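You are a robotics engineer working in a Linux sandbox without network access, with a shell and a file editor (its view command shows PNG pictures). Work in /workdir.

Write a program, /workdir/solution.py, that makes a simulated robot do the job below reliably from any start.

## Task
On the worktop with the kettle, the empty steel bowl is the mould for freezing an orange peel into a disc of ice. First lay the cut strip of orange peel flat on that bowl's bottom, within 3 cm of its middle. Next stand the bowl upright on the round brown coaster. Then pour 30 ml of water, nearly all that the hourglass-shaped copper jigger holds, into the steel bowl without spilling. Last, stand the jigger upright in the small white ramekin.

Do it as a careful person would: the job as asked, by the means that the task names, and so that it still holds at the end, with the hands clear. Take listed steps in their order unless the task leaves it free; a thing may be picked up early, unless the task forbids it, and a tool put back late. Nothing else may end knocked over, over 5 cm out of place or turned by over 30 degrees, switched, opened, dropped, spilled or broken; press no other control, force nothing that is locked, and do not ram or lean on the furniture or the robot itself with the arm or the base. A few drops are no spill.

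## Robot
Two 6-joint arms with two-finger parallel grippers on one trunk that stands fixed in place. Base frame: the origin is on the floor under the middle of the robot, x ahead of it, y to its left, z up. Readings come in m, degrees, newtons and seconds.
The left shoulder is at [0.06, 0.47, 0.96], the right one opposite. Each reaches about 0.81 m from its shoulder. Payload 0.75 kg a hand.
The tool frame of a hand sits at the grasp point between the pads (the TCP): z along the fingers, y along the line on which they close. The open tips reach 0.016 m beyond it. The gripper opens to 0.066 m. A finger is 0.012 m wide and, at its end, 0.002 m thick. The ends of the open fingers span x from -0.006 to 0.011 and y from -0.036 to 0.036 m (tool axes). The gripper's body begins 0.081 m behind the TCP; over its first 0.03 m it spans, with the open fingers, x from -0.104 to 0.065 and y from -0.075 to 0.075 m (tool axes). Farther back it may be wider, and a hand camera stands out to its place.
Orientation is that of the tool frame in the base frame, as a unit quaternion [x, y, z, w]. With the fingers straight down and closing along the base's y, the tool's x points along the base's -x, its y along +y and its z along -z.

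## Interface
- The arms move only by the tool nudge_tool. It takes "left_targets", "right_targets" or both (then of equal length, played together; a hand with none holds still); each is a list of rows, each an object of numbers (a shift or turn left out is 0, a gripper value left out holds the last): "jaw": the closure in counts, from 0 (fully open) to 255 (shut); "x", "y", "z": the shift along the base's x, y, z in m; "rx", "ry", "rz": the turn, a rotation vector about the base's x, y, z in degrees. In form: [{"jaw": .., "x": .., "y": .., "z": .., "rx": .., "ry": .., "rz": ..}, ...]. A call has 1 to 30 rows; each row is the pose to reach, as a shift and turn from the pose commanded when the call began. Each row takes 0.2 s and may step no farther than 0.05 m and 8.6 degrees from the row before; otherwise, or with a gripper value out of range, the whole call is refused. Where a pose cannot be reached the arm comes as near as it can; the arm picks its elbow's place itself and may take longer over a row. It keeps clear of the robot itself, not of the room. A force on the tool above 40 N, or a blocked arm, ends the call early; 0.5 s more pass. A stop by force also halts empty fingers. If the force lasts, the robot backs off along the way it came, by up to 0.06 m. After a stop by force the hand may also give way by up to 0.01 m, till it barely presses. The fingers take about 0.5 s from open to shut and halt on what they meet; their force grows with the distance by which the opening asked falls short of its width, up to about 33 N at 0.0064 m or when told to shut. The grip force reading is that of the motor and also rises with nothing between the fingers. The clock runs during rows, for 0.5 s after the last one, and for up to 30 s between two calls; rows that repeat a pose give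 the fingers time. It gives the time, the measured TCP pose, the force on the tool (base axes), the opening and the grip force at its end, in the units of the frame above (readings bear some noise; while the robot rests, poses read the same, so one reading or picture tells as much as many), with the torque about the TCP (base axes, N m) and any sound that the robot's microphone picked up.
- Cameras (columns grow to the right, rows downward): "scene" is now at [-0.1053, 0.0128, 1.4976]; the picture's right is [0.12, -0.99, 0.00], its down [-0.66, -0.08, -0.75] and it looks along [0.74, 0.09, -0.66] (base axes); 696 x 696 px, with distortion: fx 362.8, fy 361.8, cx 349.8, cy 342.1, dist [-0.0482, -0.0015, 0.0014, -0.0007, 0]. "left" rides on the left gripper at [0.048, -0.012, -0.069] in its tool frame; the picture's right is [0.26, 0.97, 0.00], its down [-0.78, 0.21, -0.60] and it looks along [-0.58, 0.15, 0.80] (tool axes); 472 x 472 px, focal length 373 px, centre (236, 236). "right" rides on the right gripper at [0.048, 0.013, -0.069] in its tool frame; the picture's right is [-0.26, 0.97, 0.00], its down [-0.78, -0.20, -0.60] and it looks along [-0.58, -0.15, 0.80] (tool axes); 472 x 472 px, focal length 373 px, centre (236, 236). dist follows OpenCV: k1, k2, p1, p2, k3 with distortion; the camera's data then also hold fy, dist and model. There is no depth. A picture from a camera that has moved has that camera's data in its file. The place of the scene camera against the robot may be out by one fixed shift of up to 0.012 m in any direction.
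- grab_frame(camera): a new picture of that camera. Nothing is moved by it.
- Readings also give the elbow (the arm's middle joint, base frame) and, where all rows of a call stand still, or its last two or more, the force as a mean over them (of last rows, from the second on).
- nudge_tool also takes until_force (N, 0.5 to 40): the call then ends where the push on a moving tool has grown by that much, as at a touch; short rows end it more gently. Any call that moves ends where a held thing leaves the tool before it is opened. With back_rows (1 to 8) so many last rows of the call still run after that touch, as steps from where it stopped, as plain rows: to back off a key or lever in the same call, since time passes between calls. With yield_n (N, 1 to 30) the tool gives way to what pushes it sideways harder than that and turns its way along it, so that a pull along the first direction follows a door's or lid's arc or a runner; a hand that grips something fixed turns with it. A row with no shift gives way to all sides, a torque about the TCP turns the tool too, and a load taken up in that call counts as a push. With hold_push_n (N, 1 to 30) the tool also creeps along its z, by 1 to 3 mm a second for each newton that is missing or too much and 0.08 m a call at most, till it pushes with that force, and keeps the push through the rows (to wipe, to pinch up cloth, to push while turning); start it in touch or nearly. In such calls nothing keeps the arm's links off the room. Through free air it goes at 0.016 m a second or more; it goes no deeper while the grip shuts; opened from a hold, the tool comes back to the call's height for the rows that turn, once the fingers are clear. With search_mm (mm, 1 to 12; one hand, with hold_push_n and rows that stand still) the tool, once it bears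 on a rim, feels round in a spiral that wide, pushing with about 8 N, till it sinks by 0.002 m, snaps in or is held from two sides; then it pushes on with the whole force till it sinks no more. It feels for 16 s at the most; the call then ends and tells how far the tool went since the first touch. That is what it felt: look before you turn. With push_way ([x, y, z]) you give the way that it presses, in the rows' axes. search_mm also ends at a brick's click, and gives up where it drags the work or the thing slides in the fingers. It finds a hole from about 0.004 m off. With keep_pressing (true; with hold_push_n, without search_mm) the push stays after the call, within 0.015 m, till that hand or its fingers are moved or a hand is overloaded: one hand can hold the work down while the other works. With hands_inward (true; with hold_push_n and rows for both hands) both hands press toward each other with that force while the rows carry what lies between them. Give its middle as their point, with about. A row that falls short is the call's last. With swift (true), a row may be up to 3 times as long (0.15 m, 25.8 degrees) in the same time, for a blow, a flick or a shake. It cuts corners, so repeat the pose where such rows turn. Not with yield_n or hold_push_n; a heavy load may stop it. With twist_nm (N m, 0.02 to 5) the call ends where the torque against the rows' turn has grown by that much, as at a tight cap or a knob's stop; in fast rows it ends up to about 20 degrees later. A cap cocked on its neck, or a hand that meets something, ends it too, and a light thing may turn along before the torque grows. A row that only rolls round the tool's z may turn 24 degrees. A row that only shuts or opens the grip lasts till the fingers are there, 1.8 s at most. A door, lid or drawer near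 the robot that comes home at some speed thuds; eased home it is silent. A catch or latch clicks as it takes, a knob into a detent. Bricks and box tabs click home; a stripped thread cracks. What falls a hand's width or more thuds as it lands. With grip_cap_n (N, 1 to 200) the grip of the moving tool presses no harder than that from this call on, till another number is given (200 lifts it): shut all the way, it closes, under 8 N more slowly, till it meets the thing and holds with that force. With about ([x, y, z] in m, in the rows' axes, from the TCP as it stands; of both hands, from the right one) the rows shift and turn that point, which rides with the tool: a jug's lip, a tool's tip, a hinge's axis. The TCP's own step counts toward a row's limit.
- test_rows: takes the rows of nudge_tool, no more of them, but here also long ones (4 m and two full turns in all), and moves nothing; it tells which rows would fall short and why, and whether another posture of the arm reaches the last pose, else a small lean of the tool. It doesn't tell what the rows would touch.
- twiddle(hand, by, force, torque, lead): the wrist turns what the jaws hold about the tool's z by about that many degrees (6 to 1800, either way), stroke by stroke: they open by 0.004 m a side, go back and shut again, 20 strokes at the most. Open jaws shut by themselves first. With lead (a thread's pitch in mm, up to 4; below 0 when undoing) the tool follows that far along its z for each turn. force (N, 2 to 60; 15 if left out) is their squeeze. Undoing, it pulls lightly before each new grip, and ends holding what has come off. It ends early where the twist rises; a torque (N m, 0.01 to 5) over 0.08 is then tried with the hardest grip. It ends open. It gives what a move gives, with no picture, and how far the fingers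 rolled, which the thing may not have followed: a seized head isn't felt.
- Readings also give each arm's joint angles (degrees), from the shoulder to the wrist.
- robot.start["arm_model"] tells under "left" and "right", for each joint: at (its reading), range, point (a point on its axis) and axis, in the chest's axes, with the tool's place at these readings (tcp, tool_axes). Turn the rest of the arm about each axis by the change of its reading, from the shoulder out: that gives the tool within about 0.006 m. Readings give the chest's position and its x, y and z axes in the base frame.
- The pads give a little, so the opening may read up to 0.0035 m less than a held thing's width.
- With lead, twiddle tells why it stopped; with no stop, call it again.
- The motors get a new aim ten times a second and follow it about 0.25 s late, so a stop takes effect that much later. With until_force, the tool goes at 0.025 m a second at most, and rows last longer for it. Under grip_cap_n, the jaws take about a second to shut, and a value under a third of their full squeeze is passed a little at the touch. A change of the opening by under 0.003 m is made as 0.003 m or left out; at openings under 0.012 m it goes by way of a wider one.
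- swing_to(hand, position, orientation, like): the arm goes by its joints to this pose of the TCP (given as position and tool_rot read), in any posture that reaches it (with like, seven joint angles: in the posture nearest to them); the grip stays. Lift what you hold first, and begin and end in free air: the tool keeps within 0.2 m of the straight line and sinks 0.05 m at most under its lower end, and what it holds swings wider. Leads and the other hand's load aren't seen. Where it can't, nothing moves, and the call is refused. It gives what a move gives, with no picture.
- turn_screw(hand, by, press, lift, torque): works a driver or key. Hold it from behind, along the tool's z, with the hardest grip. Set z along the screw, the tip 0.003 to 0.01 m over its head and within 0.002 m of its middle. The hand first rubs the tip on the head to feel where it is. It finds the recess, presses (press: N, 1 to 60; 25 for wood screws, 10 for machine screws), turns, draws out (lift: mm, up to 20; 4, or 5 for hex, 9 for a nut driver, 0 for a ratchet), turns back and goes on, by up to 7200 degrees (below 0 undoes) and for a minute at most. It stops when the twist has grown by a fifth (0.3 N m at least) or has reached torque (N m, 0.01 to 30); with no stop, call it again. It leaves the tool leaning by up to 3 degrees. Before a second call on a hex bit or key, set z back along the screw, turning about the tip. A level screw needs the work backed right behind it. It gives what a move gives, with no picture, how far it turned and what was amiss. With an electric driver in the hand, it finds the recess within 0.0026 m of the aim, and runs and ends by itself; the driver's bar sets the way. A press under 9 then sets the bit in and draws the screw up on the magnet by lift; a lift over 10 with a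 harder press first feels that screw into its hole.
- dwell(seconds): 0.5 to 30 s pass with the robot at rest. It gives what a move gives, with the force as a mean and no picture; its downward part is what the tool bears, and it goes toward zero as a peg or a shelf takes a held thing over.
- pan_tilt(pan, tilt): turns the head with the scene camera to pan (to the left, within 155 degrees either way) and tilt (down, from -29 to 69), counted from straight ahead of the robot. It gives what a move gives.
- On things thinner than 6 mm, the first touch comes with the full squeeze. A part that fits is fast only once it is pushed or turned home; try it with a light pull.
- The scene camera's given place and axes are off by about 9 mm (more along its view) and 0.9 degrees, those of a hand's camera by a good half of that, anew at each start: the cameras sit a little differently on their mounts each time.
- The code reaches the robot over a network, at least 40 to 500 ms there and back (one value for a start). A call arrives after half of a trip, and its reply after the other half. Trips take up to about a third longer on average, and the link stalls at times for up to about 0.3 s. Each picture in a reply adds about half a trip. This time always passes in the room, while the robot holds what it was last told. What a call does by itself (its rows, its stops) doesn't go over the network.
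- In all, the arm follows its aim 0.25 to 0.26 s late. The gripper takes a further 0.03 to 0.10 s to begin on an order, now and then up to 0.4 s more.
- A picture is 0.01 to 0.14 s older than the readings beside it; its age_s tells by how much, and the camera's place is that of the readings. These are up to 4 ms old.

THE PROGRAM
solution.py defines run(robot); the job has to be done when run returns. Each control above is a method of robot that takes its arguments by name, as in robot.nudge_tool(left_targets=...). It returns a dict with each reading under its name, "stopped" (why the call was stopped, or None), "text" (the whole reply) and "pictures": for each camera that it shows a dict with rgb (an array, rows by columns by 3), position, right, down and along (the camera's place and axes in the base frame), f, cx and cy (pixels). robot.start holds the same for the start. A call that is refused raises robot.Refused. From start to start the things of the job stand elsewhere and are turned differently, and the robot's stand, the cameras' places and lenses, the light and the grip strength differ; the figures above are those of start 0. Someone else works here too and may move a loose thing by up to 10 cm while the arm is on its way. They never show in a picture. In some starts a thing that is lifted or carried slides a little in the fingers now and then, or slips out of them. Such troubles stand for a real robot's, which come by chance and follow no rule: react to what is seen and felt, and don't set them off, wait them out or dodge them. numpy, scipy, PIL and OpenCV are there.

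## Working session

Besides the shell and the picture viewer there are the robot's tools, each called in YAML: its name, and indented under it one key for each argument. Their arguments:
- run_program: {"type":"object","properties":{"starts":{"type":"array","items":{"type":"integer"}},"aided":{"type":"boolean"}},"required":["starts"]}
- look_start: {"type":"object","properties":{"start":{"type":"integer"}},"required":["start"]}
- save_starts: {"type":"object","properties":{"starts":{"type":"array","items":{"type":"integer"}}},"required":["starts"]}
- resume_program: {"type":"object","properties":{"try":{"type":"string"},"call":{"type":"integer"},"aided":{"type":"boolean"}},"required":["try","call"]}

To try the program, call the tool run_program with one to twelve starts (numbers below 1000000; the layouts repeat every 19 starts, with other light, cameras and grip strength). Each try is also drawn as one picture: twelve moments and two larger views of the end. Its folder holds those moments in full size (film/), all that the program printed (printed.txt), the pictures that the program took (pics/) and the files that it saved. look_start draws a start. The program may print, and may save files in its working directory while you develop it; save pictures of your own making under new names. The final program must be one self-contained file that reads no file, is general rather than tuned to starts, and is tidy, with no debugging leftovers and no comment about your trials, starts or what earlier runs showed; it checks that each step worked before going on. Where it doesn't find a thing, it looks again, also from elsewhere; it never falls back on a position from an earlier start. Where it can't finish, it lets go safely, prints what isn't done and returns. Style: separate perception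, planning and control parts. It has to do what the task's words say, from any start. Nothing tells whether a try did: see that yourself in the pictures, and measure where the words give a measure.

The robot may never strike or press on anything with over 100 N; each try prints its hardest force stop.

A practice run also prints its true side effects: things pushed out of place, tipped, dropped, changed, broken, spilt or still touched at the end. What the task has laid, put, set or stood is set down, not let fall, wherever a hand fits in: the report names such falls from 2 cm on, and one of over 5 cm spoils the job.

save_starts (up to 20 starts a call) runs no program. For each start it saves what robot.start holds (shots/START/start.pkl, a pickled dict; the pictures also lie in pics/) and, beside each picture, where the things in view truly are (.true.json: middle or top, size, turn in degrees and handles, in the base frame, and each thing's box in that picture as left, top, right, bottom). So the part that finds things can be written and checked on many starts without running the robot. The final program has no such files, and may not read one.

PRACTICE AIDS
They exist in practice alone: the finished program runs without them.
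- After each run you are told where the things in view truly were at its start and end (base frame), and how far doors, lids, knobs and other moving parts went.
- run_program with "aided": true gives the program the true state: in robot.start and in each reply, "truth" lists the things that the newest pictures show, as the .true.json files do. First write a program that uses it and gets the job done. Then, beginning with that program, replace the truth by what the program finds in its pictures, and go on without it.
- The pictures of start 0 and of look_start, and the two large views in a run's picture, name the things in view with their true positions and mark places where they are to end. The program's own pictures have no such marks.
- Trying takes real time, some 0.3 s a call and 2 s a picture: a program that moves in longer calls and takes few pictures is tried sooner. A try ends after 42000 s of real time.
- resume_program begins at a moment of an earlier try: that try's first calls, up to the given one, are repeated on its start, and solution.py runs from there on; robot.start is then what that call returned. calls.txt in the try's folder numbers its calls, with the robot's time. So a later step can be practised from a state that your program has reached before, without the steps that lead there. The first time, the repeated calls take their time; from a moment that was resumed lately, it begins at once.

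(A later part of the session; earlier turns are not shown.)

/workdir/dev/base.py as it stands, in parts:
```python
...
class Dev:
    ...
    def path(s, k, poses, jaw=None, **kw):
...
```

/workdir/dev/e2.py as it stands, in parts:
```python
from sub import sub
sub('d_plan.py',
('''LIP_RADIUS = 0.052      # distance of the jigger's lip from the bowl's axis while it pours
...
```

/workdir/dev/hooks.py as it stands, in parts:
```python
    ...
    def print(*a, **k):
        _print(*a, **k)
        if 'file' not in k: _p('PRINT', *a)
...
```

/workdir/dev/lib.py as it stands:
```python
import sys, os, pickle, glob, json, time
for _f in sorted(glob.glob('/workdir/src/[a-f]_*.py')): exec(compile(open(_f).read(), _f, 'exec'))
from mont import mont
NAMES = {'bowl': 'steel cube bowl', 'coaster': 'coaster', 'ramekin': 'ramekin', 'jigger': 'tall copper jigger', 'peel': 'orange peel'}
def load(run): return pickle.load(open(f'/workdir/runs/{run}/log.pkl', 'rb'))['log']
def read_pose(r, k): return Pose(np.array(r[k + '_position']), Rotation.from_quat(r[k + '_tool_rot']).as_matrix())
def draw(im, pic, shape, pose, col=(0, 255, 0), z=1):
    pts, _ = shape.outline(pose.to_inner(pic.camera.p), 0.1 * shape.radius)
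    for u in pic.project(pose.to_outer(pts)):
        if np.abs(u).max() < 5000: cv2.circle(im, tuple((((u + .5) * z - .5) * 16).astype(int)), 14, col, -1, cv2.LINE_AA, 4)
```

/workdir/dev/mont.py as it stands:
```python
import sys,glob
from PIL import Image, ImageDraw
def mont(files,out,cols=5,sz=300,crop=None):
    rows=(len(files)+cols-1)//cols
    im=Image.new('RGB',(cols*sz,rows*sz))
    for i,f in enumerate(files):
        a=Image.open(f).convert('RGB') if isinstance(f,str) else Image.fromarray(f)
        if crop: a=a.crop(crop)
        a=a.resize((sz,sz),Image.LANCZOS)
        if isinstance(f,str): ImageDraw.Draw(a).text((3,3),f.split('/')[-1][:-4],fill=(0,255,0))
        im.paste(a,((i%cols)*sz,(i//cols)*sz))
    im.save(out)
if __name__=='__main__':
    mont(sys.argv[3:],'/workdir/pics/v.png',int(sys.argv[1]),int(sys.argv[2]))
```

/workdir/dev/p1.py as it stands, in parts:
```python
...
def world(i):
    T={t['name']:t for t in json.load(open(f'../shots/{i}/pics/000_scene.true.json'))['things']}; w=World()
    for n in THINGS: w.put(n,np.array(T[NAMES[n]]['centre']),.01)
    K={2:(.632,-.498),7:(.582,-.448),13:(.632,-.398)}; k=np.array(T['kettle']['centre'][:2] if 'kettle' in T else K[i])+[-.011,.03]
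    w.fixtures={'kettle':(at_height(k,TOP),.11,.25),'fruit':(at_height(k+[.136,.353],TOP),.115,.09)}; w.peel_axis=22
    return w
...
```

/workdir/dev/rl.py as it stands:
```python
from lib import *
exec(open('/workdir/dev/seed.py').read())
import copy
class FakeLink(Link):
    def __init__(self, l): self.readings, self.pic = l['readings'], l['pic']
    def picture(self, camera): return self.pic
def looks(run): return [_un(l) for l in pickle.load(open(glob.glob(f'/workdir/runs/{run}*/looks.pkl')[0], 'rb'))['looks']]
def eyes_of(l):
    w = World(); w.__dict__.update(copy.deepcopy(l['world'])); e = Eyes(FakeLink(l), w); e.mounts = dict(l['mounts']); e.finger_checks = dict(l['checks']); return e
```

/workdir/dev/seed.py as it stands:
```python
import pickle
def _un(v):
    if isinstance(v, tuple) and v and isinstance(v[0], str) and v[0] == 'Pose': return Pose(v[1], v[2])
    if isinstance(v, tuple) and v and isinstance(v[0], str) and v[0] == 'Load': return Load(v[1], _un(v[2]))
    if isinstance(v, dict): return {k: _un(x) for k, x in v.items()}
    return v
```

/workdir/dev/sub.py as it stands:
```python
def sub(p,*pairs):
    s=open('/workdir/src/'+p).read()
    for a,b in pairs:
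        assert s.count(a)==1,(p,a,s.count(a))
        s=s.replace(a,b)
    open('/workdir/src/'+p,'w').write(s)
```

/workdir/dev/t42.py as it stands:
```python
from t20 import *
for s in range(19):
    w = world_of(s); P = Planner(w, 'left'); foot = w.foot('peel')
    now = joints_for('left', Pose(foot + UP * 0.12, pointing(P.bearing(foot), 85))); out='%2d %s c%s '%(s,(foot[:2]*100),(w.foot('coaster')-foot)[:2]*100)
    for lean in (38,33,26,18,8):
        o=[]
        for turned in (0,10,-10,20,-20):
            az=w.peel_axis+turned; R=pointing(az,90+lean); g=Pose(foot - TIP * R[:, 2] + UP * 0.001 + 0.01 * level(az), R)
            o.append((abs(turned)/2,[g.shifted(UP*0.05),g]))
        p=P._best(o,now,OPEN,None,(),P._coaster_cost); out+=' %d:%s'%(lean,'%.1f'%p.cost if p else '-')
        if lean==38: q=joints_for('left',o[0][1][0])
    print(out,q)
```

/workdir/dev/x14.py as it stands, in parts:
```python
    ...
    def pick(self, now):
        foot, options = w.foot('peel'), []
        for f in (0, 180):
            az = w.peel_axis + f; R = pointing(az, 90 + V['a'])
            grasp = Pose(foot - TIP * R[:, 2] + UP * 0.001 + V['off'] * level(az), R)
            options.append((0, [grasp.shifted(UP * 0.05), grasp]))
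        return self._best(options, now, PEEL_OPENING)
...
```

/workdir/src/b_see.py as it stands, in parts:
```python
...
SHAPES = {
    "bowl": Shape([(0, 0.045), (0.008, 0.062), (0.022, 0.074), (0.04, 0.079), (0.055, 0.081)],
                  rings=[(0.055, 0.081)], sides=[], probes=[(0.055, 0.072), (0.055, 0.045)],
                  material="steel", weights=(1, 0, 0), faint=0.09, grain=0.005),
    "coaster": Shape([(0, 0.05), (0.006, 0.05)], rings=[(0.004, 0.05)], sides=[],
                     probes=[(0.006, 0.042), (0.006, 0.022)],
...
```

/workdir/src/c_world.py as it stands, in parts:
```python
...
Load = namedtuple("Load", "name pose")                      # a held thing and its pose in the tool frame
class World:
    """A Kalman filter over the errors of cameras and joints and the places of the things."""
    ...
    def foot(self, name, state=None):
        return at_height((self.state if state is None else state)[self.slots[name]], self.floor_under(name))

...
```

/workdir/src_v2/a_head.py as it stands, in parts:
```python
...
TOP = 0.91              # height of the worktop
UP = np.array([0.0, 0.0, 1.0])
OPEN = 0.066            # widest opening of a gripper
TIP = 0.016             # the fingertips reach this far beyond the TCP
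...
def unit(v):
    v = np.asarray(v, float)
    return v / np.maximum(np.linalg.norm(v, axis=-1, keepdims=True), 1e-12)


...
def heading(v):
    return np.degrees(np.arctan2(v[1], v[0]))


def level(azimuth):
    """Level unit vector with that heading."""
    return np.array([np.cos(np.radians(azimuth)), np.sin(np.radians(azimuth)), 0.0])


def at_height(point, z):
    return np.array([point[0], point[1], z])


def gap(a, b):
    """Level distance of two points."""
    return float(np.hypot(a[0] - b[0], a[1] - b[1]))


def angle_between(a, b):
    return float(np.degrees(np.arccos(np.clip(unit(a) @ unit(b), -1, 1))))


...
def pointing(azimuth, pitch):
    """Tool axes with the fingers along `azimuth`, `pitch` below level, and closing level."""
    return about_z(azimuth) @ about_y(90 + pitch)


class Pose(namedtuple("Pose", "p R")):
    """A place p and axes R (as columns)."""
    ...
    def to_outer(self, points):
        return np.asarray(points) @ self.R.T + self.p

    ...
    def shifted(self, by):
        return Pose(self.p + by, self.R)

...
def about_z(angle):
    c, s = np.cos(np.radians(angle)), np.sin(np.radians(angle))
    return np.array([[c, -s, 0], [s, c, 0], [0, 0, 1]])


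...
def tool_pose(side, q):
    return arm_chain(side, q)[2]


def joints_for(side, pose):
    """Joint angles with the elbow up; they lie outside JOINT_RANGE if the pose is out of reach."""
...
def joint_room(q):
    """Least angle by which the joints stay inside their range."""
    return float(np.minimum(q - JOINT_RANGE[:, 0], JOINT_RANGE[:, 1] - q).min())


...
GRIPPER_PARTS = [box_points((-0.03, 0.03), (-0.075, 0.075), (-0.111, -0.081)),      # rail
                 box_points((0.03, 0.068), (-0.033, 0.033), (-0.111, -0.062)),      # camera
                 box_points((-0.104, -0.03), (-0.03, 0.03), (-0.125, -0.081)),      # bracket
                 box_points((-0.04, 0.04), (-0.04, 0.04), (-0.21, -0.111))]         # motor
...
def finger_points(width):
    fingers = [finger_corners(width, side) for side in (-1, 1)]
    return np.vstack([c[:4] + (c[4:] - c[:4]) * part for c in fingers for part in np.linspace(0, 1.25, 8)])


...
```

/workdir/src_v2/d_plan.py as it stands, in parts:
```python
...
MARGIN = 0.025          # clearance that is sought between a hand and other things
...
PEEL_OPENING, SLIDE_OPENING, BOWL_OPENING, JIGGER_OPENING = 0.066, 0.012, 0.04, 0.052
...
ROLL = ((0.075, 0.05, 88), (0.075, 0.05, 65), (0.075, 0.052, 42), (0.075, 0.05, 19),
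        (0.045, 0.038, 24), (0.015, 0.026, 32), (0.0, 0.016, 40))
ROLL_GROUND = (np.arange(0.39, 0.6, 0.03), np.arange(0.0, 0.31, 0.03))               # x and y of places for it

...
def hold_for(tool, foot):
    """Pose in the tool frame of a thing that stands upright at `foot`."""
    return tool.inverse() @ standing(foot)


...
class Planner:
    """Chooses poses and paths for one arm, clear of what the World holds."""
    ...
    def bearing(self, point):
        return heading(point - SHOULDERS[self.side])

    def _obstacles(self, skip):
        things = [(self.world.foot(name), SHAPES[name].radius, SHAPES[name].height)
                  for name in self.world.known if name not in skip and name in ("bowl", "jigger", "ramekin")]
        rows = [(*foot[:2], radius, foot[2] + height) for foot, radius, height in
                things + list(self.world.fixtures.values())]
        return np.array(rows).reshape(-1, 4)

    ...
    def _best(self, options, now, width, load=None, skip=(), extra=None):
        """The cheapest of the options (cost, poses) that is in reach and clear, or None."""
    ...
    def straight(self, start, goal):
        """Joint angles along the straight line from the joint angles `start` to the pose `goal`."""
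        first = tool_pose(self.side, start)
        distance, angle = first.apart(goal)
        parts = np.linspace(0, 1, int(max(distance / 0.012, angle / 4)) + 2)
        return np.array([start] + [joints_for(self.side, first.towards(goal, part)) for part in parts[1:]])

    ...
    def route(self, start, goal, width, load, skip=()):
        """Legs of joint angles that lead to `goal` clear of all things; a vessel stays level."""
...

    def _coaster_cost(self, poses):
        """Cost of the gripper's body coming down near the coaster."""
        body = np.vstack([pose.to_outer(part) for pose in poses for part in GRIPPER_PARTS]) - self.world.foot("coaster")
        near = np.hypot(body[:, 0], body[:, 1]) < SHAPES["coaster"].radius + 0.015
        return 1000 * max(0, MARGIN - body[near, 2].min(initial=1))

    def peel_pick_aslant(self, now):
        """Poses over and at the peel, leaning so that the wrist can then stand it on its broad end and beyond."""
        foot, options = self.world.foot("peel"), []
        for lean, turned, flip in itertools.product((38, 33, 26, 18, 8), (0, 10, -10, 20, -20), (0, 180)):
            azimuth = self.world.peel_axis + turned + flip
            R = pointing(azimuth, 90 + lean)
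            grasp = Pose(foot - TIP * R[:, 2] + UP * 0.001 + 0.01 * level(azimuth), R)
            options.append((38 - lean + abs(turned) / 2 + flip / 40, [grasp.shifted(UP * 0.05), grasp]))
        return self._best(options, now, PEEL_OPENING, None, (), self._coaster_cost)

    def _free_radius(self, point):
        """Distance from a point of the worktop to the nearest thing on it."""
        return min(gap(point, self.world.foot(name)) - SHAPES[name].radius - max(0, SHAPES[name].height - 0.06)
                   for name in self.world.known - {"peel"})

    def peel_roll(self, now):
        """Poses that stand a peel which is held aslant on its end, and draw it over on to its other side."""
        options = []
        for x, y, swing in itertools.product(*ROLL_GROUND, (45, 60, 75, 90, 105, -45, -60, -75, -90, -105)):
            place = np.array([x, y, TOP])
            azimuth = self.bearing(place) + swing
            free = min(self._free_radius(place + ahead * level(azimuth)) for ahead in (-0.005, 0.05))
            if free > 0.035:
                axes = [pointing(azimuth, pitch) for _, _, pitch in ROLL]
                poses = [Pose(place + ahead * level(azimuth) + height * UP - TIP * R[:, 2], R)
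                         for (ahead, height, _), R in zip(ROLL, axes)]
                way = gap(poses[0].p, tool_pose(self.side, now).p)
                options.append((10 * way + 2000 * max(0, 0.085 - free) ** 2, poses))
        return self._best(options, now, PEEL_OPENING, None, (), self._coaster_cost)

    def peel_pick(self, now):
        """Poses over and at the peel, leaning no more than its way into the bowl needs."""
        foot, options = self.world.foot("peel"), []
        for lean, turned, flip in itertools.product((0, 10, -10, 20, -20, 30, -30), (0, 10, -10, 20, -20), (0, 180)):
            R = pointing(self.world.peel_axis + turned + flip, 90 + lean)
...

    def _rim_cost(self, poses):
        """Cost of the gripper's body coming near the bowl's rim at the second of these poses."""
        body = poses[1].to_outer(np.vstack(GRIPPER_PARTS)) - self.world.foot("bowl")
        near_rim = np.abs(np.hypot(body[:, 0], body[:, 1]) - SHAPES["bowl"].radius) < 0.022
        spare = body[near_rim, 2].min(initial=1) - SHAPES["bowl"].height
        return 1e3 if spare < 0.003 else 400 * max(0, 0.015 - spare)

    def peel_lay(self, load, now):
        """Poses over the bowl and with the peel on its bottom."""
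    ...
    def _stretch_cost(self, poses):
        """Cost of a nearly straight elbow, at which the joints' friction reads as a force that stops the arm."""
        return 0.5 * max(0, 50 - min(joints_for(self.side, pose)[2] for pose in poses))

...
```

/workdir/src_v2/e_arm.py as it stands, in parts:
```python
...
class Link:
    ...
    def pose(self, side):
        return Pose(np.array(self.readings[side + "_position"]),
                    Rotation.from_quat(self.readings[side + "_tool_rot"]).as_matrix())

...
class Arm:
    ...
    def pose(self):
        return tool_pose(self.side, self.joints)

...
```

View /workdir/pics/v.png

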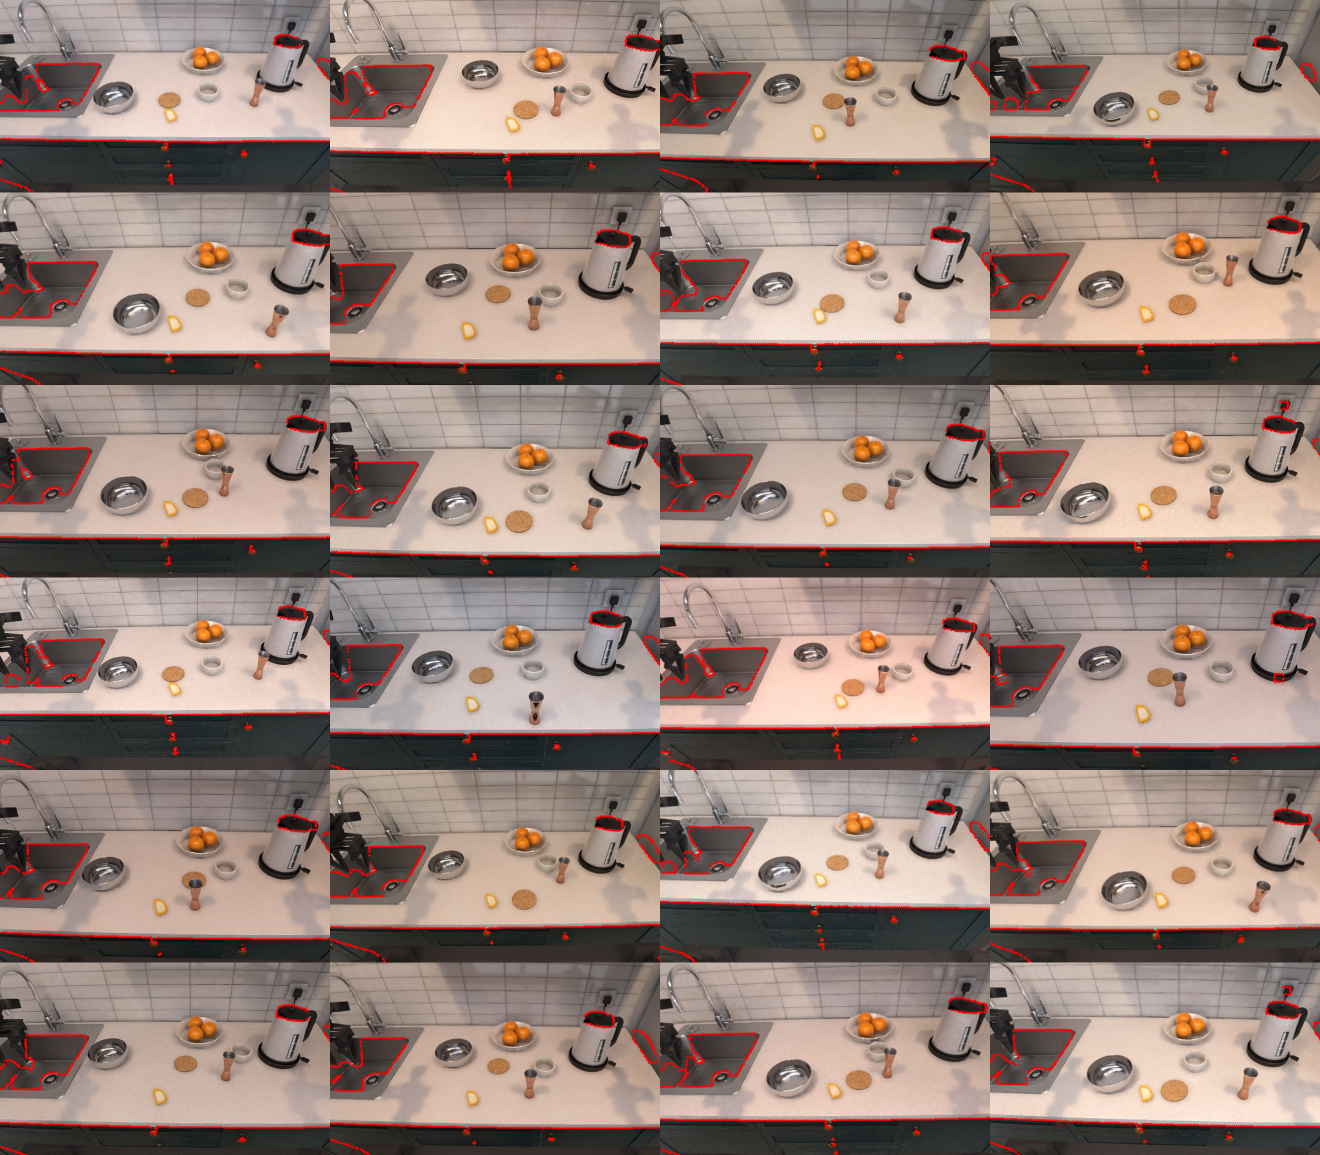

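```bash
cd /workdir/dev && for r in ../runs/04[78]_start*; do echo "== $r"; grep -E "aslant|>> roll_peel|PRINT|sweep left" $r/dev.txt | head -12 | cut -c1-110 | tr '\n' ';' | sed 's/  */ /g' | cut -c1-700; echo; done | head -80
```

```text
== ../runs/047_start608
[17 25s] aslant cost 6.5 pointed end down lean 38;[23 34s] aslant cost 4.6 pointed end down lean 38;[40 56s] >> roll_peel;[52 75s] sweep left [0.356 0.04 0.965] err (0 -0 0) [0.9, -2.4, 4.8];[58 83s] sweep left [0.397 0.1 0.936] err (-0 -0 -0) [-1.7, 1.3, -8.5];[182 261s] PRINT water 37.445868461238014;[220 326s] PRINT Done.;

== ../runs/047_start609
[17 24s] aslant cost 6.5 pointed end down lean 38;[22 31s] aslant cost 4.7 pointed end down lean 38;[41 53s] >> roll_peel;[52 71s] sweep left [0.35 0.135 0.965] err (-1 1 0) [-2.5, -1.0, 2.8];[58 79s] sweep left [0.398 0.189 0.936] err (-1 0 1) [5.7, -1.0, -5.9];[166 222s] PRINT water 37.67583383920082;[209 285s] sweep left [ 0.556 -0.039 0.972] err (-4 -3 3) [6.7, -7.0, 8.4];[210 288s] sweep left [0.476 0.003 1.034] err (0 0 -19) [13.1, -17.7, -3.0];[211 288s] PRINT Done.;

== ../runs/047_start610
[17 26s] aslant cost 6.6 pointed end down lean 38;[23 35s] aslant cost 4.7 pointed end down lean 38;[38 54s] >> roll_peel;[49 72s] sweep left [0.345 0.051 0.965] err (-0 -1 1) [2.6, -2.3, 4.5];[56 81s] sweep left [0.399 0.098 0.936] err (0 -0 -0) [1.2, 1.3, -7.0];[117 166s] PRINT Trouble: the peel does not lie in the middle of the bowl;[180 258s] PRINT water 36.98714688426204;[218 319s] PRINT Done.;

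== ../runs/047_start611
[17 19s] aslant cost 2.3 pointed end up lean 38;[21 25s] aslant cost 0.1 pointed end up lean 38;[35 38s] >> roll_peel;[47 54s] sweep left [0.447 0.199 0.965] err (-0 1 0) [3.1, -2.7, 4.3];[53 61s] sweep left [0.378 0.176 0.936] err (0 -0 1) [-1.2, 1.7, -8.2];[165 182s] PRINT water 37.21751437774437;[200 231s] PRINT Done.;

== ../runs/047_start612
[17 21s] aslant cost 2.3 pointed end up lean 38;[21 26s] aslant cost 0.1 pointed end up lean 38;[35 41s] >> roll_peel;[48 58s] sweep left [0.447 0.199 0.965] err (-1 -0 -0) [1.8, -0.8, 5.0];[55 66s] sweep left [0.378 0.176 0.936] err (0 -1 1) [-0.2, -0.8, -8.1];[183 231s] PRINT Trouble: there is no reachable and clear pose to take the peel;[221 288s] PRINT Trouble: there is no reachable and clear pose to take the peel;[260 346s] PRINT Trouble: there is no reachable and clear pose to take the peel;[299 403s] PRINT Trouble: there is no reachable and clear pose to take the peel;[337 460s] PRINT Trouble: there is no reachable and clear pose to take the peel;[376 518s] PRINT Trouble: there is no 

== ../runs/047_start613
[17 26s] aslant cost 2.2 pointed end up lean 38;[21 31s] aslant cost 0.1 pointed end up lean 38;[35 50s] >> roll_peel;[48 71s] sweep left [0.448 0.166 0.965] err (-0 1 -0) [2.8, -0.8, 3.7];[54 80s] sweep left [0.378 0.147 0.936] err (-1 -0 -0) [-0.9, -0.9, -7.6];[165 245s] PRINT water 38.37179711077041;[200 305s] PRINT Done.;

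== ../runs/047_start614
[17 20s] aslant cost 6.5 pointed end down lean 38;[23 28s] aslant cost 4.6 pointed end down lean 38;[38 43s] >> roll_peel;[55 71s] sweep left [0.435 0.129 0.965] err (-1 -0 0) [-0.7, 3.1, 4.1];[61 78s] sweep left [0.381 0.082 0.936] err (-0 -0 0) [0.4, -1.0, -7.3];[79 104s] PRINT Trouble: the peel has not turned over;[94 121s] aslant cost 14.0 pointed end up lean 38;[100 131s] aslant cost 13.9 pointed end up lean 38;[117 147s] >> roll_peel;[135 179s] sweep left [0.435 0.129 0.965] err (-1 0 -0) [0.3, 1.5, 4.4];[141 186s] sweep left [0.381 0.082 0.936] err (0 -0 0) [0.3, -2.8, -7.1];[253 311s] PRINT water 37.67583383920082;

== ../runs/047_start615
[20 26s] aslant cost 6.4 pointed end down lean 38;[25 32s] aslant cost 4.7 pointed end down lean 38;[41 47s] >> roll_peel;[55 66s] sweep left [0.514 0.186 0.965] err (-0 -0 -1) [-1.9, -0.9, 3.7];[61 73s] sweep left [0.545 0.251 0.936] err (-0 -0 -5) [0.3, -0.1, -7.1];[174 203s] PRINT water 37.67745079845211;[210 254s] PRINT Done.;

== ../runs/047_start616
[16 23s] aslant cost 2.2 pointed end up lean 38;[20 29s] aslant cost 0.1 pointed end up lean 38;[37 50s] >> roll_peel;[49 69s] sweep left [0.448 0.166 0.965] err (-0 1 -0) [2.1, -2.7, 4.0];[55 77s] sweep left [0.378 0.147 0.936] err (0 -1 -1) [-1.6, 0.1, -7.7];[165 234s] PRINT water 36.5336485604533;[201 294s] PRINT Done.;

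== ../runs/047_start617
[16 21s] aslant cost 6.4 pointed end down lean 38;[21 28s] aslant cost 4.6 pointed end down lean 38;[34 42s] >> roll_peel;[47 62s] sweep left [0.393 0.24 0.965] err (-1 -0 -0) [3.1, -1.1, 5.7];[53 71s] sweep left [0.389 0.312 0.936] err (-1 -1 1) [-1.3, 2.1, -9.3];[162 206s] PRINT water 36.53204576315733;[203 265s] PRINT Done.;

== ../runs/047_start622
[17 20s] aslant cost 6.5 pointed end down lean 38;[22 28s] aslant cost 4.6 pointed end down lean 38;[38 43s] >> roll_peel;[55 70s] sweep left [0.449 0.101 0.965] err (-1 -1 1) [2.6, -2.6, 5.3];[61 77s] sweep left [0.378 0.088 0.936] err (0 -0 0) [-1.0, 0.7, -8.3];[68 88s] PRINT Trouble: the peel has not turned over;[80 104s] aslant cost 28.1 pointed end up lean 18;[86 114s] aslant cost 25.7 pointed end up lean 18;[101 129s] >> roll_peel;[113 148s] sweep left [0.449 0.101 0.965] err (-0 0 -1) [2.0, -0.3, 4.8];[119 156s] sweep left [0.378 0.088 0.936] err (-0 -0 0) [-0.5, 0.9, -8.1];[233 286s] PRINT water 38.02381547498561;

== ../runs/047_start624
[18 25s] aslant cost 6.4 pointed end down lean 38;[23 32s] aslant cost 4.7 pointed end down lean 38;[38 50s] >> roll_peel;[53 73s] sweep left [0.551 0.243 0.965] err (1 1 -0) [-7.9, 0.3, 3.7];[59 82s] sweep left [0.574 0.312 0.936] err (-2 -1 -4) [-5.2, 0.3, -7.6];[163 221s] PRINT water 38.02381547498561;[198 278s] PRINT Done.;

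== ../runs/048_start618
[16 20s] aslant cost 4.4 pointed end up lean 38;[20 25s] aslant cost 0.6 pointed end up lean 38;[34 40s] >> roll_peel;[45 55s] sweep left [0.446 0.232 0.965] err (0 -0 -1) [2.7, -2.2, 4.9];[51 63s] sweep left [0.379 0.205 0.936] err (-0 -1 0) [-1.5, -0.2, -7.6];[161 195s] PRINT water 36.873170900274985;[200 251s] PRINT Done.;

== ../runs/048_start619
[16 23s] aslant cost 4.4 pointed end up lean 38;[20 28s] aslant cost 2.0 pointed end up lean 38;[36 46s] >> roll_peel;[47 62s] sweep left [0.443 0.148 0.965] err (0 1 -1) [3.0, -0.3, 4.3];[53 70s] sweep left [0.379 0.114 0.936] err (0 0 -1) [-0.8, 0.0, -8.1];[172 223s] PRINT water 37.67745079845211;[214 288s] PRINT Done.;

== ../runs/048_start620
[18 22s] aslant cost 2.5 pointed end up lean 38;[22 27s] aslant cost 0.1 pointed end up lean 38;[36 41s] >> roll_peel;[43 48s] PRINT Trouble: the peel has slipped from the fingers;[59 69s] aslant cost 2.5 pointed end up lean 38;[63 74s] aslant cost 0.1 pointed end up lean 38;[77 88s] >> roll_peel;[84 95s] PRINT Trouble: the peel has slipped from the fingers;[100 116s] aslant cost 3.1 pointed end up lean 38;[104 120s] aslant cost 0.4 pointed end up lean 38;[118 135s] PRINT Trouble: the peel has slipped from the fingers;[134 156s] aslant cost 7.5 pointed end down lean 38;

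== ../runs/048_start621
[20 28s] aslant cost 6.4 pointed end down lean 38;[25 35s] aslant cost 4.7 pointed end down lean 38;[41 52s] >> roll_peel;[58 80s] sweep left [0.45 0.151 0.965] err (-0 0 1) [2.6, -3.1, 5.6];[64 87s] sweep left [0.378 0.15 0.936] err (-0 1 -0) [-1.2, 0.1, -8.1];[178 223s] PRINT water 37.103939801179074;[219 278s] PRINT Done.;

== ../runs/048_start623
[17 26s] aslant cost 4.0 pointed end up lean 38;[21 31s] aslant cost 2.5 pointed end up lean 38;[33 45s] >> roll_peel;[44 60s] sweep left [0.443 0.148 0.965] err (1 1 -0) [2.2, -1.5, 5.3];[51 69s] sweep left [0.379 0.114 0.936] err (-1 -2 4) [-2.1, 3.3, -5.7];[67 94s] PRINT Trouble: the peel has not turned over;[79 111s] aslant cost 5.9 pointed end up lean 38;[83 116s] aslant cost 6.6 pointed end up lean 33;[96 132s] >> roll_peel;[108 148s] sweep left [0.448 0.134 0.965] err (0 -1 0) [1.9, -1.7, 5.4];[114 156s] sweep left [0.378 0.117 0.936] err (-1 1 1) [-1.1, -1.1, -7.3];[130 180s] PRINT Trouble: the peel has not turned over;

== ../runs/048_start625
[19 32s] aslant cost 2.3 pointed end up lean 38;[24 39s] aslant cost 0.2 pointed end up lean 38;[39 58s] >> roll_peel;[51 78s] sweep left [0.448 0.134 0.965] err (0 0 -0) [3.9, -2.8, 5.1];[57 86s] sweep left [0.378 0.117 0.936] err (-0 -1 1) [-1.9, -0.5, -7.8];[171 247s] PRINT water 37.907011228504324;[208 307s] PRINT Done.;

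== ../runs/048_start626
[17 22s] aslant cost 2.5 pointed end up lean 38;[21 27s] aslant cost 0.1 pointed end up lean 38;[36 43s] >> roll_peel;[47 58s] sweep left [0.441 0.181 0.965] err (0 1 -0) [3.4, -2.2, 4.3];[53 66s] sweep left [0.379 0.144 0.936] err (1 -1 1) [-1.1, 1.8, -7.2];[159 194s] PRINT water 36.30729797357962;[194 245s] PRINT Done.;

== ../runs/048_start627
[17 21s] aslant cost 6.5 pointed end down lean 38;[23 29s] aslant cost 4.7 pointed end down lean 38;[39 47s] >> roll_peel;[51 63s] sweep left [0.356 0.04 0.965] err (-1 1 -0) [1.2, -2.7, 4.5];[57 70s] sweep left [0.397 0.1 0.936] err (-0 -0 0) [4.4, -2.6, -6.7];[113 145s] PRINT Trouble: the peel is not to be seen;[154 194s] PRINT Trouble: the peel is not to be seen;[195 244s] PRINT Trouble: the peel is not to be seen;[236 293s] PRINT Trouble: the peel is not to be seen;[279 344s] PRINT Trouble: the peel is not to be seen;[320 394s] PRINT Trouble: the peel is not to be seen;[361 443s] PRINT Trouble: the peel is not to be seen;

== ../runs/048_start629
[19 31s] aslant cost 6.6 pointed end down lean 38;[25 39s] aslant cost 4.7 pointed end down lean 38;[37 56s] >> roll_peel;[49 74s] sweep left [0.345 0.051 0.965] err (-2 -0 -2) [-3.6, 1.7, 3.0];[56 84s] sweep left [0.399 0.098 0.936] err (-0 -0 -0) [16.3, -8.6, -3.5];[173 249s] PRINT water 38.49104308237726;[207 306s] PRINT Done.;

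== ../runs/048_start630
[16 19s] aslant cost 2.3 pointed end up lean 38;[20 24s] aslant cost 0.1 pointed end up lean 38;[34 38s] >> roll_peel;[46 52s] sweep left [0.447 0.199 0.965] err (-0 -0 -0) [4.4, -2.3, 6.0];[52 59s] sweep left [0.378 0.176 0.936] err (0 -1 -0) [-2.1, -0.1, -7.6];[166 183s] PRINT water 36.987548999781566;[201 231s] PRINT Done.;

== ../runs/048_start631
[17 23s] aslant cost 2.2 pointed end up lean 38;[21 29s] aslant cost 0.1 pointed end up lean 38;[35 45s] >> roll_peel;[48 63s] sweep left [0.447 0.199 0.965] err (-0 -0 -1) [1.9, -0.3, 4.9];[54 71s] sweep left [0.378 0.176 0.936] err (-0 0 -0) [0.8, -2.0, -8.1];[120 154s] PRINT Trouble: the left arm was stopped: stopped in row 6 (left hand): the held thing left the tool;[181 235s] PRINT water 37.103939801179074;[219 290s] PRINT Done.;

== ../runs/048_start634
[18 28s] aslant cost 6.5 pointed end down lean 38;[23 35s] aslant cost 4.6 pointed end down lean 38;[37 53s] >> roll_peel;[52 76s] sweep left [0.514 0.186 0.965] err (-1 -0 -1) [0.6, -1.7, 4.9];[58 85s] sweep left [0.545 0.251 0.936] err (1 -0 -1) [8.2, -0.7, -6.0];[66 100s] PRINT Trouble: the peel has not turned over;[75 113s] aslant cost 6.6 pointed end down lean 38;[80 121s] aslant cost 4.7 pointed end down lean 38;[96 141s] >> roll_peel;[108 160s] sweep left [0.545 0.36 0.965] err (-0 1 -0) [-19.5, 12.9, 1.1];[115 169s] sweep left [0.539 0.288 0.936] err (-1 0 -5) [23.6, -17.7, -2.3];[227 320s] PRINT water 37.90741617641491;
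```

```bash
cd /workdir/dev && sed -n '/>> roll_peel/,/>> lay_peel/p' ../runs/048_start618/dev.txt | cut -c1-170 | head -40
```

```text
[34 40s] >> roll_peel
[37 46s]    travel left [0.459 0.238 0.976] err (1 -1 2) q [-31.  20.  78.   2.  80. -53.]
[38 46s] look scene () b c j r | held tilt 40.4 | j:0.60/0.95/1.00 c:0.67/0.99/1.00 r:0.40/0.79/0.91 b:0.33/0.93/0.26
[45 55s]    sweep left [0.446 0.232 0.965] err (0 -0 -1) [2.7, -2.2, 4.9]
[51 63s]    sweep left [0.379 0.205 0.936] err (-0 -1 0) [-1.5, -0.2, -7.6]
[51 63s]    put peel [0.39  0.209 0.926] was None
[52 66s]    jaws (0.066,) 0.066 0.0
[53 68s]    glide left [0.379 0.204 0.998] err (0 2 -1) 0.4
[54 69s]    jaws (0.066,) 0.066 0.0
[56 74s]    travel left [0.337 0.236 1.022] err (0 1 2) q [-40.  -2. 100.  -0.  78.  -2.]
[57 74s] look left ('peel',) p c r | d(-1 -0 0)(0.1 0.1 -0.2) je(0.0 0.0 -0.1 -0.3 2.3 -2.1) | c:0.65/0.98/1.00 r:0.48/0.85/0.60
[57 74s] >> lay_peel
```

```bash
cd /workdir/dev && python3 t42.py; for r in ../runs/04[678]_start*; do python3 - $r <<'E'
import sys,re
t=open(sys.argv[1]+'/dev.txt').read().split('\n')
E
done; cat > t46.py <<'E'
from rl import *
import re
np.set_printoptions(suppress=True,precision=0)
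for d in sorted(glob.glob('/workdir/runs/04[78]_start*')):
    run=os.path.basename(d); T=open(d+'/dev.txt').read().split('\n'); L=looks(run)
    sw=[(int(x[1:].split()[0]),np.array(re.search(r'left \[([^\]]*)\]',x).group(1).split(),float)) for x in T if 'sweep left' in x]
    for (c0,a),(c1,b) in zip(sw,sw[1:]):
        if abs(a[2]-0.965)<1e-3 and abs(b[2]-0.936)<1e-3:
            u=unit(at_height(a-b,0)); place=b+u*0.012
            nx=[l for l in L if l['call']>c1][1]; e=eyes_of(nx); p=e.world.foot('peel')-place
            print(run,c1,'along %.0f across %.0f'%(1000*p@u,1000*p@np.cross(UP,u)),e.world.skin_up, 'axis rel %.0f'%((e.world.peel_axis-heading(u)+180)%360-180))
E
python3 t46.py
```

```text
 0 [43.  8.] c[10.  1.]  38:12.4 33:11.7 26:9.5 18:7.6 8:2.1 [-34.  63.  11. -38. 123. -73.]
 1 [38. 18.] c[16. -1.]  38:17.9 33:4.6 26:1.5 18:1.3 8:1.0 [-27.  33.  67. -29. 105. -52.]
 2 [38.  3.] c[ 8. -5.]  38:8.3 33:7.9 26:7.3 18:6.7 8:2.5 [-40.  63.  11. -39. 119. -79.]
 3 [33. 13.] c[18. -4.]  38:1.9 33:1.7 26:1.5 18:1.3 8:1.1 [-35.  29.  73. -32.  99. -57.]
 4 [33. 13.] c[ 14. -12.]  38:1.9 33:1.7 26:1.5 18:1.3 8:1.1 [-35.  29.  73. -32.  99. -57.]
 5 [33. 13.] c[  1. -13.]  38:1.9 33:1.7 26:1.5 18:1.3 8:1.1 [-35.  29.  73. -32.  99. -57.]
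 6 [43. 13.] c[11. -6.]  38:- 33:- 26:- 18:8.0 8:6.5 [-30.  55.  26. -34. 120. -65.]
 7 [33.  8.] c[13. -8.]  38:- 33:- 26:- 18:- 8:18.2 [-40.  36.  61. -34. 101. -64.]
 8 [33. 13.] c[18. -9.]  38:1.9 33:1.7 26:1.5 18:1.3 8:1.1 [-35.  29.  73. -32.  99. -57.]
 9 [33. 18.] c[18. -8.]  38:8.2 33:5.8 26:1.4 18:1.3 8:1.0 [-30.  24.  82. -30.  98. -51.]
10 [43. 18.] c[ 6. -8.]  38:4.4 33:2.9 26:1.6 18:1.4 8:1.0 [-25.  45.  45. -30. 114. -55.]
11 [38. 13.] c[16. -6.]  38:4.6 33:3.1 26:1.6 18:1.3 8:1.1 [-32.  39.  56. -32. 106. -59.]
12 [38. 13.] c[ 7. -4.]  38:2.0 33:1.8 26:1.6 18:1.3 8:1.1 [-32.  39.  56. -32. 106. -59.]
13 [38. 13.] c[  5. -12.]  38:8.3 33:7.6 26:6.9 18:5.6 8:1.1 [-32.  39.  56. -32. 106. -59.]
14 [38.  8.] c[ 6. -9.]  38:- 33:- 26:7.9 18:5.4 8:2.4 [-37.  48.  40. -34. 110. -67.]
15 [43. 13.] c[ 9. -9.]  38:- 33:3.9 26:1.8 18:1.5 8:1.1 [-30.  55.  26. -34. 120. -65.]
16 [33. 13.] c[  2. -10.]  38:- 33:- 26:- 18:12.0 8:5.6 [-35.  29.  73. -32.  99. -57.]
17 [33.  8.] c[13. -9.]  38:1.9 33:1.7 26:1.5 18:1.3 8:1.1 [-40.  36.  61. -34. 101. -64.]
18 [38. 13.] c[ 8. -6.]  38:2.4 33:1.8 26:1.6 18:1.3 8:1.1 [-32.  39.  56. -32. 106. -59.]
047_start608 58 along 19 across -5 True axis rel 8
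047_start609 58 along 10 across -27 True axis rel -30
047_start610 56 along 0 across 0 False axis rel 161
047_start611 53 along 7 across -5 True axis rel -178
047_start612 55 along 5 across -2 True axis rel -174
047_start613 54 along 7 across -3 True axis rel 179
047_start614 61 along -0 across 0 False axis rel -15
047_start614 141 along 4 across -1 True axis rel -161
047_start615 61 along 16 across 3 True axis rel 9
047_start616 55 along 12 across 3 True axis rel -165
047_start617 53 along 10 across 3 True axis rel 7
047_start622 61 along 93 across -20 False axis rel 114
047_start622 119 along 3 across 3 True axis rel -162
047_start624 59 along 16 across 4 True axis rel 16
048_start618 51 along 5 across -0 True axis rel -176
048_start619 53 along 6 across 1 True axis rel -176
048_start620 229 along 8 across -30 False axis rel 176
048_start620 287 along 5 across 4 True axis rel -174
048_start621 64 along 26 across 5 True axis rel 19
048_start623 51 along -1 across -1 False axis rel -4
048_start623 114 along -0 across 1 False axis rel 10
048_start625 57 along 9 across 0 True axis rel 168
048_start626 53 along 5 across 2 True axis rel -175
048_start627 57 along 1 across -0 False axis rel 148
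048_start629 56 along 0 across -0 False axis rel 161
048_start630 52 along 5 across -0 True axis rel 178
048_start631 54 along 4 across 0 True axis rel -176
048_start634 58 along 20 across 6 False axis rel 23
048_start634 115 along 27 across 7 True axis rel 19
```

```bash
cd /workdir/dev && cat > e7.py <<'E'
from sub import sub
s=open('/workdir/src/d_plan.py').read()
a=s.index('    def _coaster_cost(self, poses):'); b=s.index('    def _rim_cost(self, poses):')
s=s[:a]+'''    def _coaster_cost(self, poses):
        """Cost of the gripper's body coming down near the coaster, or a fingertip on it."""
        def around_coaster(points):
            points = np.vstack([pose.to_outer(points) for pose in poses]) - self.world.foot("coaster")
            return np.hypot(points[:, 0], points[:, 1]) - SHAPES["coaster"].radius, points[:, 2]

        beside, above = around_coaster(np.vstack(GRIPPER_PARTS))
        cost = 1000 * max(0, MARGIN - above[beside < 0.015].min(initial=1))
        beside, above = around_coaster(finger_points(PEEL_OPENING))
        return cost + 3000 * np.clip(0.006 - beside[above < 0.01].min(initial=1), 0, 0.015)

    def _peel_grasps(self, lean, flip, aheads):
        """Ways to take the peel across its width, as (cost, pose of the fingertips' middle on its floor)."""
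        for turned, ahead, aside in itertools.product((0, 10, -10, 20, -20), aheads, (0, 0.005, -0.005)):
            azimuth = self.world.peel_axis + turned + flip
            R = pointing(azimuth, 90 + lean)
            tips = self.world.foot("peel") + ahead * level(azimuth) + aside * R[:, 1]
            yield abs(turned) / 2 + 600 * (abs(ahead - aheads[0]) + abs(aside)), Pose(tips - TIP * R[:, 2], R)

    def peel_pick_aslant(self, now):
        """Poses over and at the peel, leaning so that the wrist can then stand it on its broad end and beyond."""
        options = [(cost + 38 - lean + flip / 3, [grasp.shifted(UP * 0.05), grasp.shifted(UP * 0.001)])
                   for lean, flip in itertools.product((38, 33, 26, 18, 8), (0, 180))
                   for cost, grasp in self._peel_grasps(lean, flip, (0.01, 0.004))]
        return self._best(options, now, PEEL_OPENING, None, (), self._coaster_cost)

    def _free_radius(self, point):
        """Distance from a point of the worktop to the nearest thing on it; tall things count as nearer."""
        x, y, radius, top = np.vstack([self._obstacles(()),
                                       [*self.world.foot("coaster")[:2], SHAPES["coaster"].radius, TOP]]).T
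        return (np.hypot(point[0] - x, point[1] - y) - radius - np.maximum(0, top - TOP - 0.06)).min()

    def peel_roll(self, now):
        """Poses that stand a peel which is held aslant on its end, and draw it over on to its other side."""
        here, options = tool_pose(self.side, now).p, []
        for x, y, swing in itertools.product(*ROLL_GROUND, (45, 60, 75, 90, 105, -45, -60, -75, -90, -105)):
            place = np.array([x, y, TOP])
            azimuth = self.bearing(place) + swing
            ends = [place + ahead * level(azimuth) for ahead in (-0.005, 0.06)]
            free = min(self._free_radius(end) for end in ends)
            inland = min(np.linalg.norm(self.world.brinks - end, axis=1).min(initial=1) for end in ends)
            if free > 0.035 and inland > 0.11:
                axes = [pointing(azimuth, pitch) for _, _, pitch in ROLL]
                poses = [Pose(place + ahead * level(azimuth) + height * UP - TIP * R[:, 2], R)
                         for (ahead, height, _), R in zip(ROLL, axes)]
                cramped = 2000 * (max(0, 0.085 - free) ** 2 + max(0, 0.17 - inland) ** 2)
                options.append((10 * gap(poses[0].p, here) + cramped, poses))
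        return self._best(options, now, PEEL_OPENING, None, (),
                          lambda poses: self._coaster_cost(poses) + self._stretch_cost(poses) / 2)

    def peel_pick(self, now):
        """Poses over and at the peel, leaning no more than its way into the bowl needs."""
        options, onward = [], {}
        for lean, flip in itertools.product((0, 10, -10, 20, -20, 30, -30), (0, 180)):
            for cost, grasp in self._peel_grasps(lean, flip, (0,)):
                grasp = grasp.shifted(UP * 0.006 * abs(np.sin(np.radians(lean))))
                options.append((0.7 * cost + abs(lean) / 4, [grasp.shifted(UP * 0.065), grasp]))

        def further_cost(poses):
            key = round(poses[1].R[2, 0], 2)
            if key not in onward:
                onward[key] = self.peel_lay(Load("peel", hold_for(poses[1], self.world.foot("peel"))), now)
            return (onward[key].cost if onward[key] else 500) + self._coaster_cost(poses)

        return self._best(options, now, PEEL_OPENING, None, (), further_cost)

'''+s[b:]
open('/workdir/src/d_plan.py','w').write(s)
sub('d_plan.py',('''ROLL_GROUND = (np.arange(0.39, 0.6, 0.03), np.arange(0.0, 0.31, 0.03))               # x and y of places for it''','''ROLL_GROUND = (np.arange(0.34, 0.67, 0.02), np.arange(-0.06, 0.43, 0.03))       # x and y of places for it'''))
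E
python3 e7.py && cat > t47.py <<'E'
from lib import *
import copy
np.set_printoptions(suppress=True, precision=0, linewidth=220)
W=pickle.load(open('W.pkl','rb'))
for k in sorted(W,key=lambda k:int(k.split('start')[1])%19):
    s=int(k.split('start')[1]); w=World(); w.__dict__.update(copy.deepcopy(W[k])); P = Planner(w, 'left'); foot = w.foot('peel')
    now = joints_for('left', Pose(foot + UP * 0.12, pointing(P.bearing(foot), 85)))
    t = time.time(); pick = P.peel_pick_aslant(now)
    if not pick: print(s, 'no pick'); continue
    legs0 = P.route(now, pick.poses[0], OPEN, None)
    g = pick.poses[1]; load = Load('peel', hold_for(g, foot)); q = joints_for('left', g.shifted(UP * 0.025)); w.known.discard('peel')
    az=heading(-g.R[:, 2]); d=about_z(-az)@(g.to_outer(UP*TIP)-foot)*1000
    head='%2d %d pick %4.1f lean %2.0f turned %4.0f off %s cc %.0f'%(s%19,s,pick.cost,angle_between(g.R[:,2],-UP),az-w.peel_axis,d[:2],P._coaster_cost(pick.poses))
    t1 = time.time(); roll = P.peel_roll(q); t2 = time.time()
    if not roll: print(head, 'no roll'); continue
    legs = P.route(q, roll.poses[0], 0.035, load); path = np.vstack(legs); pp=np.array([(tool_pose('left', x) @ load.pose).p for x in path]); top=pp[:,2].max() - TOP
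    inl=min(np.linalg.norm((w.brinks-p)[:,:2],axis=1).min() for p in pp)
    Q = np.array([joints_for('left', p) for p in roll.poses]); tip = roll.poses[-1].to_outer(UP * TIP)
    full = np.vstack([P.straight(a, b) for a, b in zip(Q, roll.poses[1:])])
    ri=min(np.linalg.norm((w.brinks-p.to_outer(UP*TIP))[:,:2],axis=1).min() for p in roll.poses)
    print(head,'| roll %4.1f' % roll.cost, ((tip-foot)[:2] * 100), 'az %4.0f' % heading(roll.poses[-1].R[:, 2]), 'elb %.0f room %.0f free %.3f inland %.3f way %.3f top %.3f t %.1f %.1f' % (Q[:,2].min(),joint_room(full), P._free_radius(tip),ri,inl, top, t1 - t, t2 - t1))
E
python3 t47.py
```

```text
 0 570 pick 12.6 lean 38 turned   20 off [10. -0.] cc 0 | roll  7.6 [0. 6.] az   50 elb 63 room 25 free 0.054 inland 0.131 way 0.129 top 0.082 t 0.0 0.4
 0 608 pick 26.0 lean 33 turned   20 off [4. 5.] cc 0 | roll  8.1 [0. 7.] az   51 elb 56 room 22 free 0.055 inland 0.132 way 0.127 top 0.107 t 0.0 0.3
 0 627 pick 12.2 lean 38 turned   20 off [10.  0.] cc 0 | roll  8.2 [-0.  6.] az   50 elb 63 room 25 free 0.056 inland 0.127 way 0.128 top 0.103 t 0.0 0.4
 1 609 pick  8.4 lean 33 turned   -0 off [10.  0.] cc 0 | roll  2.8 [4. 2.] az   69 elb 72 room 17 free 0.073 inland 0.166 way 0.125 top 0.082 t 0.0 0.3
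 2 572 pick 17.5 lean 38 turned   20 off [10.  5.] cc 2 | roll  2.3 [5. 9.] az   47 elb 54 room 21 free 0.097 inland 0.179 way 0.125 top 0.082 t 0.0 0.4
 2 610 pick 17.6 lean 38 turned   20 off [10.  5.] cc 3 | roll  2.4 [5. 9.] az   47 elb 54 room 21 free 0.098 inland 0.180 way 0.125 top 0.082 t 0.0 0.4
 2 629 pick 17.3 lean 38 turned   20 off [10.  5.] cc 2 | roll  2.4 [ 5. 10.] az   47 elb 54 room 21 free 0.101 inland 0.177 way 0.124 top 0.082 t 0.0 0.3
 3 573 pick  1.8 lean 38 turned    0 off [10.  0.] cc 0 | roll  2.0 [6. 5.] az   18 elb 74 room 41 free 0.093 inland 0.178 way 0.122 top 0.082 t 0.0 0.3
 3 611 pick  1.8 lean 38 turned    0 off [10.  0.] cc 0 | roll  2.0 [6. 5.] az   18 elb 74 room 41 free 0.087 inland 0.177 way 0.122 top 0.082 t 0.0 0.3
 3 630 pick  1.9 lean 38 turned    0 off [10.  0.] cc 0 | roll  2.0 [5. 5.] az   20 elb 69 room 40 free 0.095 inland 0.175 way 0.125 top 0.082 t 0.0 0.3
 4 612 pick  1.9 lean 38 turned    0 off [10.  0.] cc 0 | roll  2.0 [5. 3.] az   15 elb 67 room 39 free 0.079 inland 0.174 way 0.123 top 0.082 t 0.0 0.3
 4 631 pick  1.9 lean 38 turned    0 off [10.  0.] cc 0 | roll  2.0 [5. 5.] az   18 elb 74 room 41 free 0.100 inland 0.170 way 0.122 top 0.082 t 0.0 0.3
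 5 613 pick  1.9 lean 38 turned    0 off [10.  0.] cc 0 | roll  1.9 [6. 2.] az   17 elb 62 room 34 free 0.118 inland 0.183 way 0.123 top 0.082 t 0.0 0.4Traceback (most recent call last):
  File "/workdir/dev/t47.py", line 16, in <module>
    legs = P.route(q, roll.poses[0], 0.035, load); path = np.vstack(legs); pp=np.array([(tool_pose('left', x) @ load.pose).p for x in path]); top=pp[:,2].max() - TOP
  File "/workdir/src/d_plan.py", line 189, in route
    raise Trouble("there is no clear way for the %s arm" % self.side)
lib.Trouble: there is no clear way for the left arm
```

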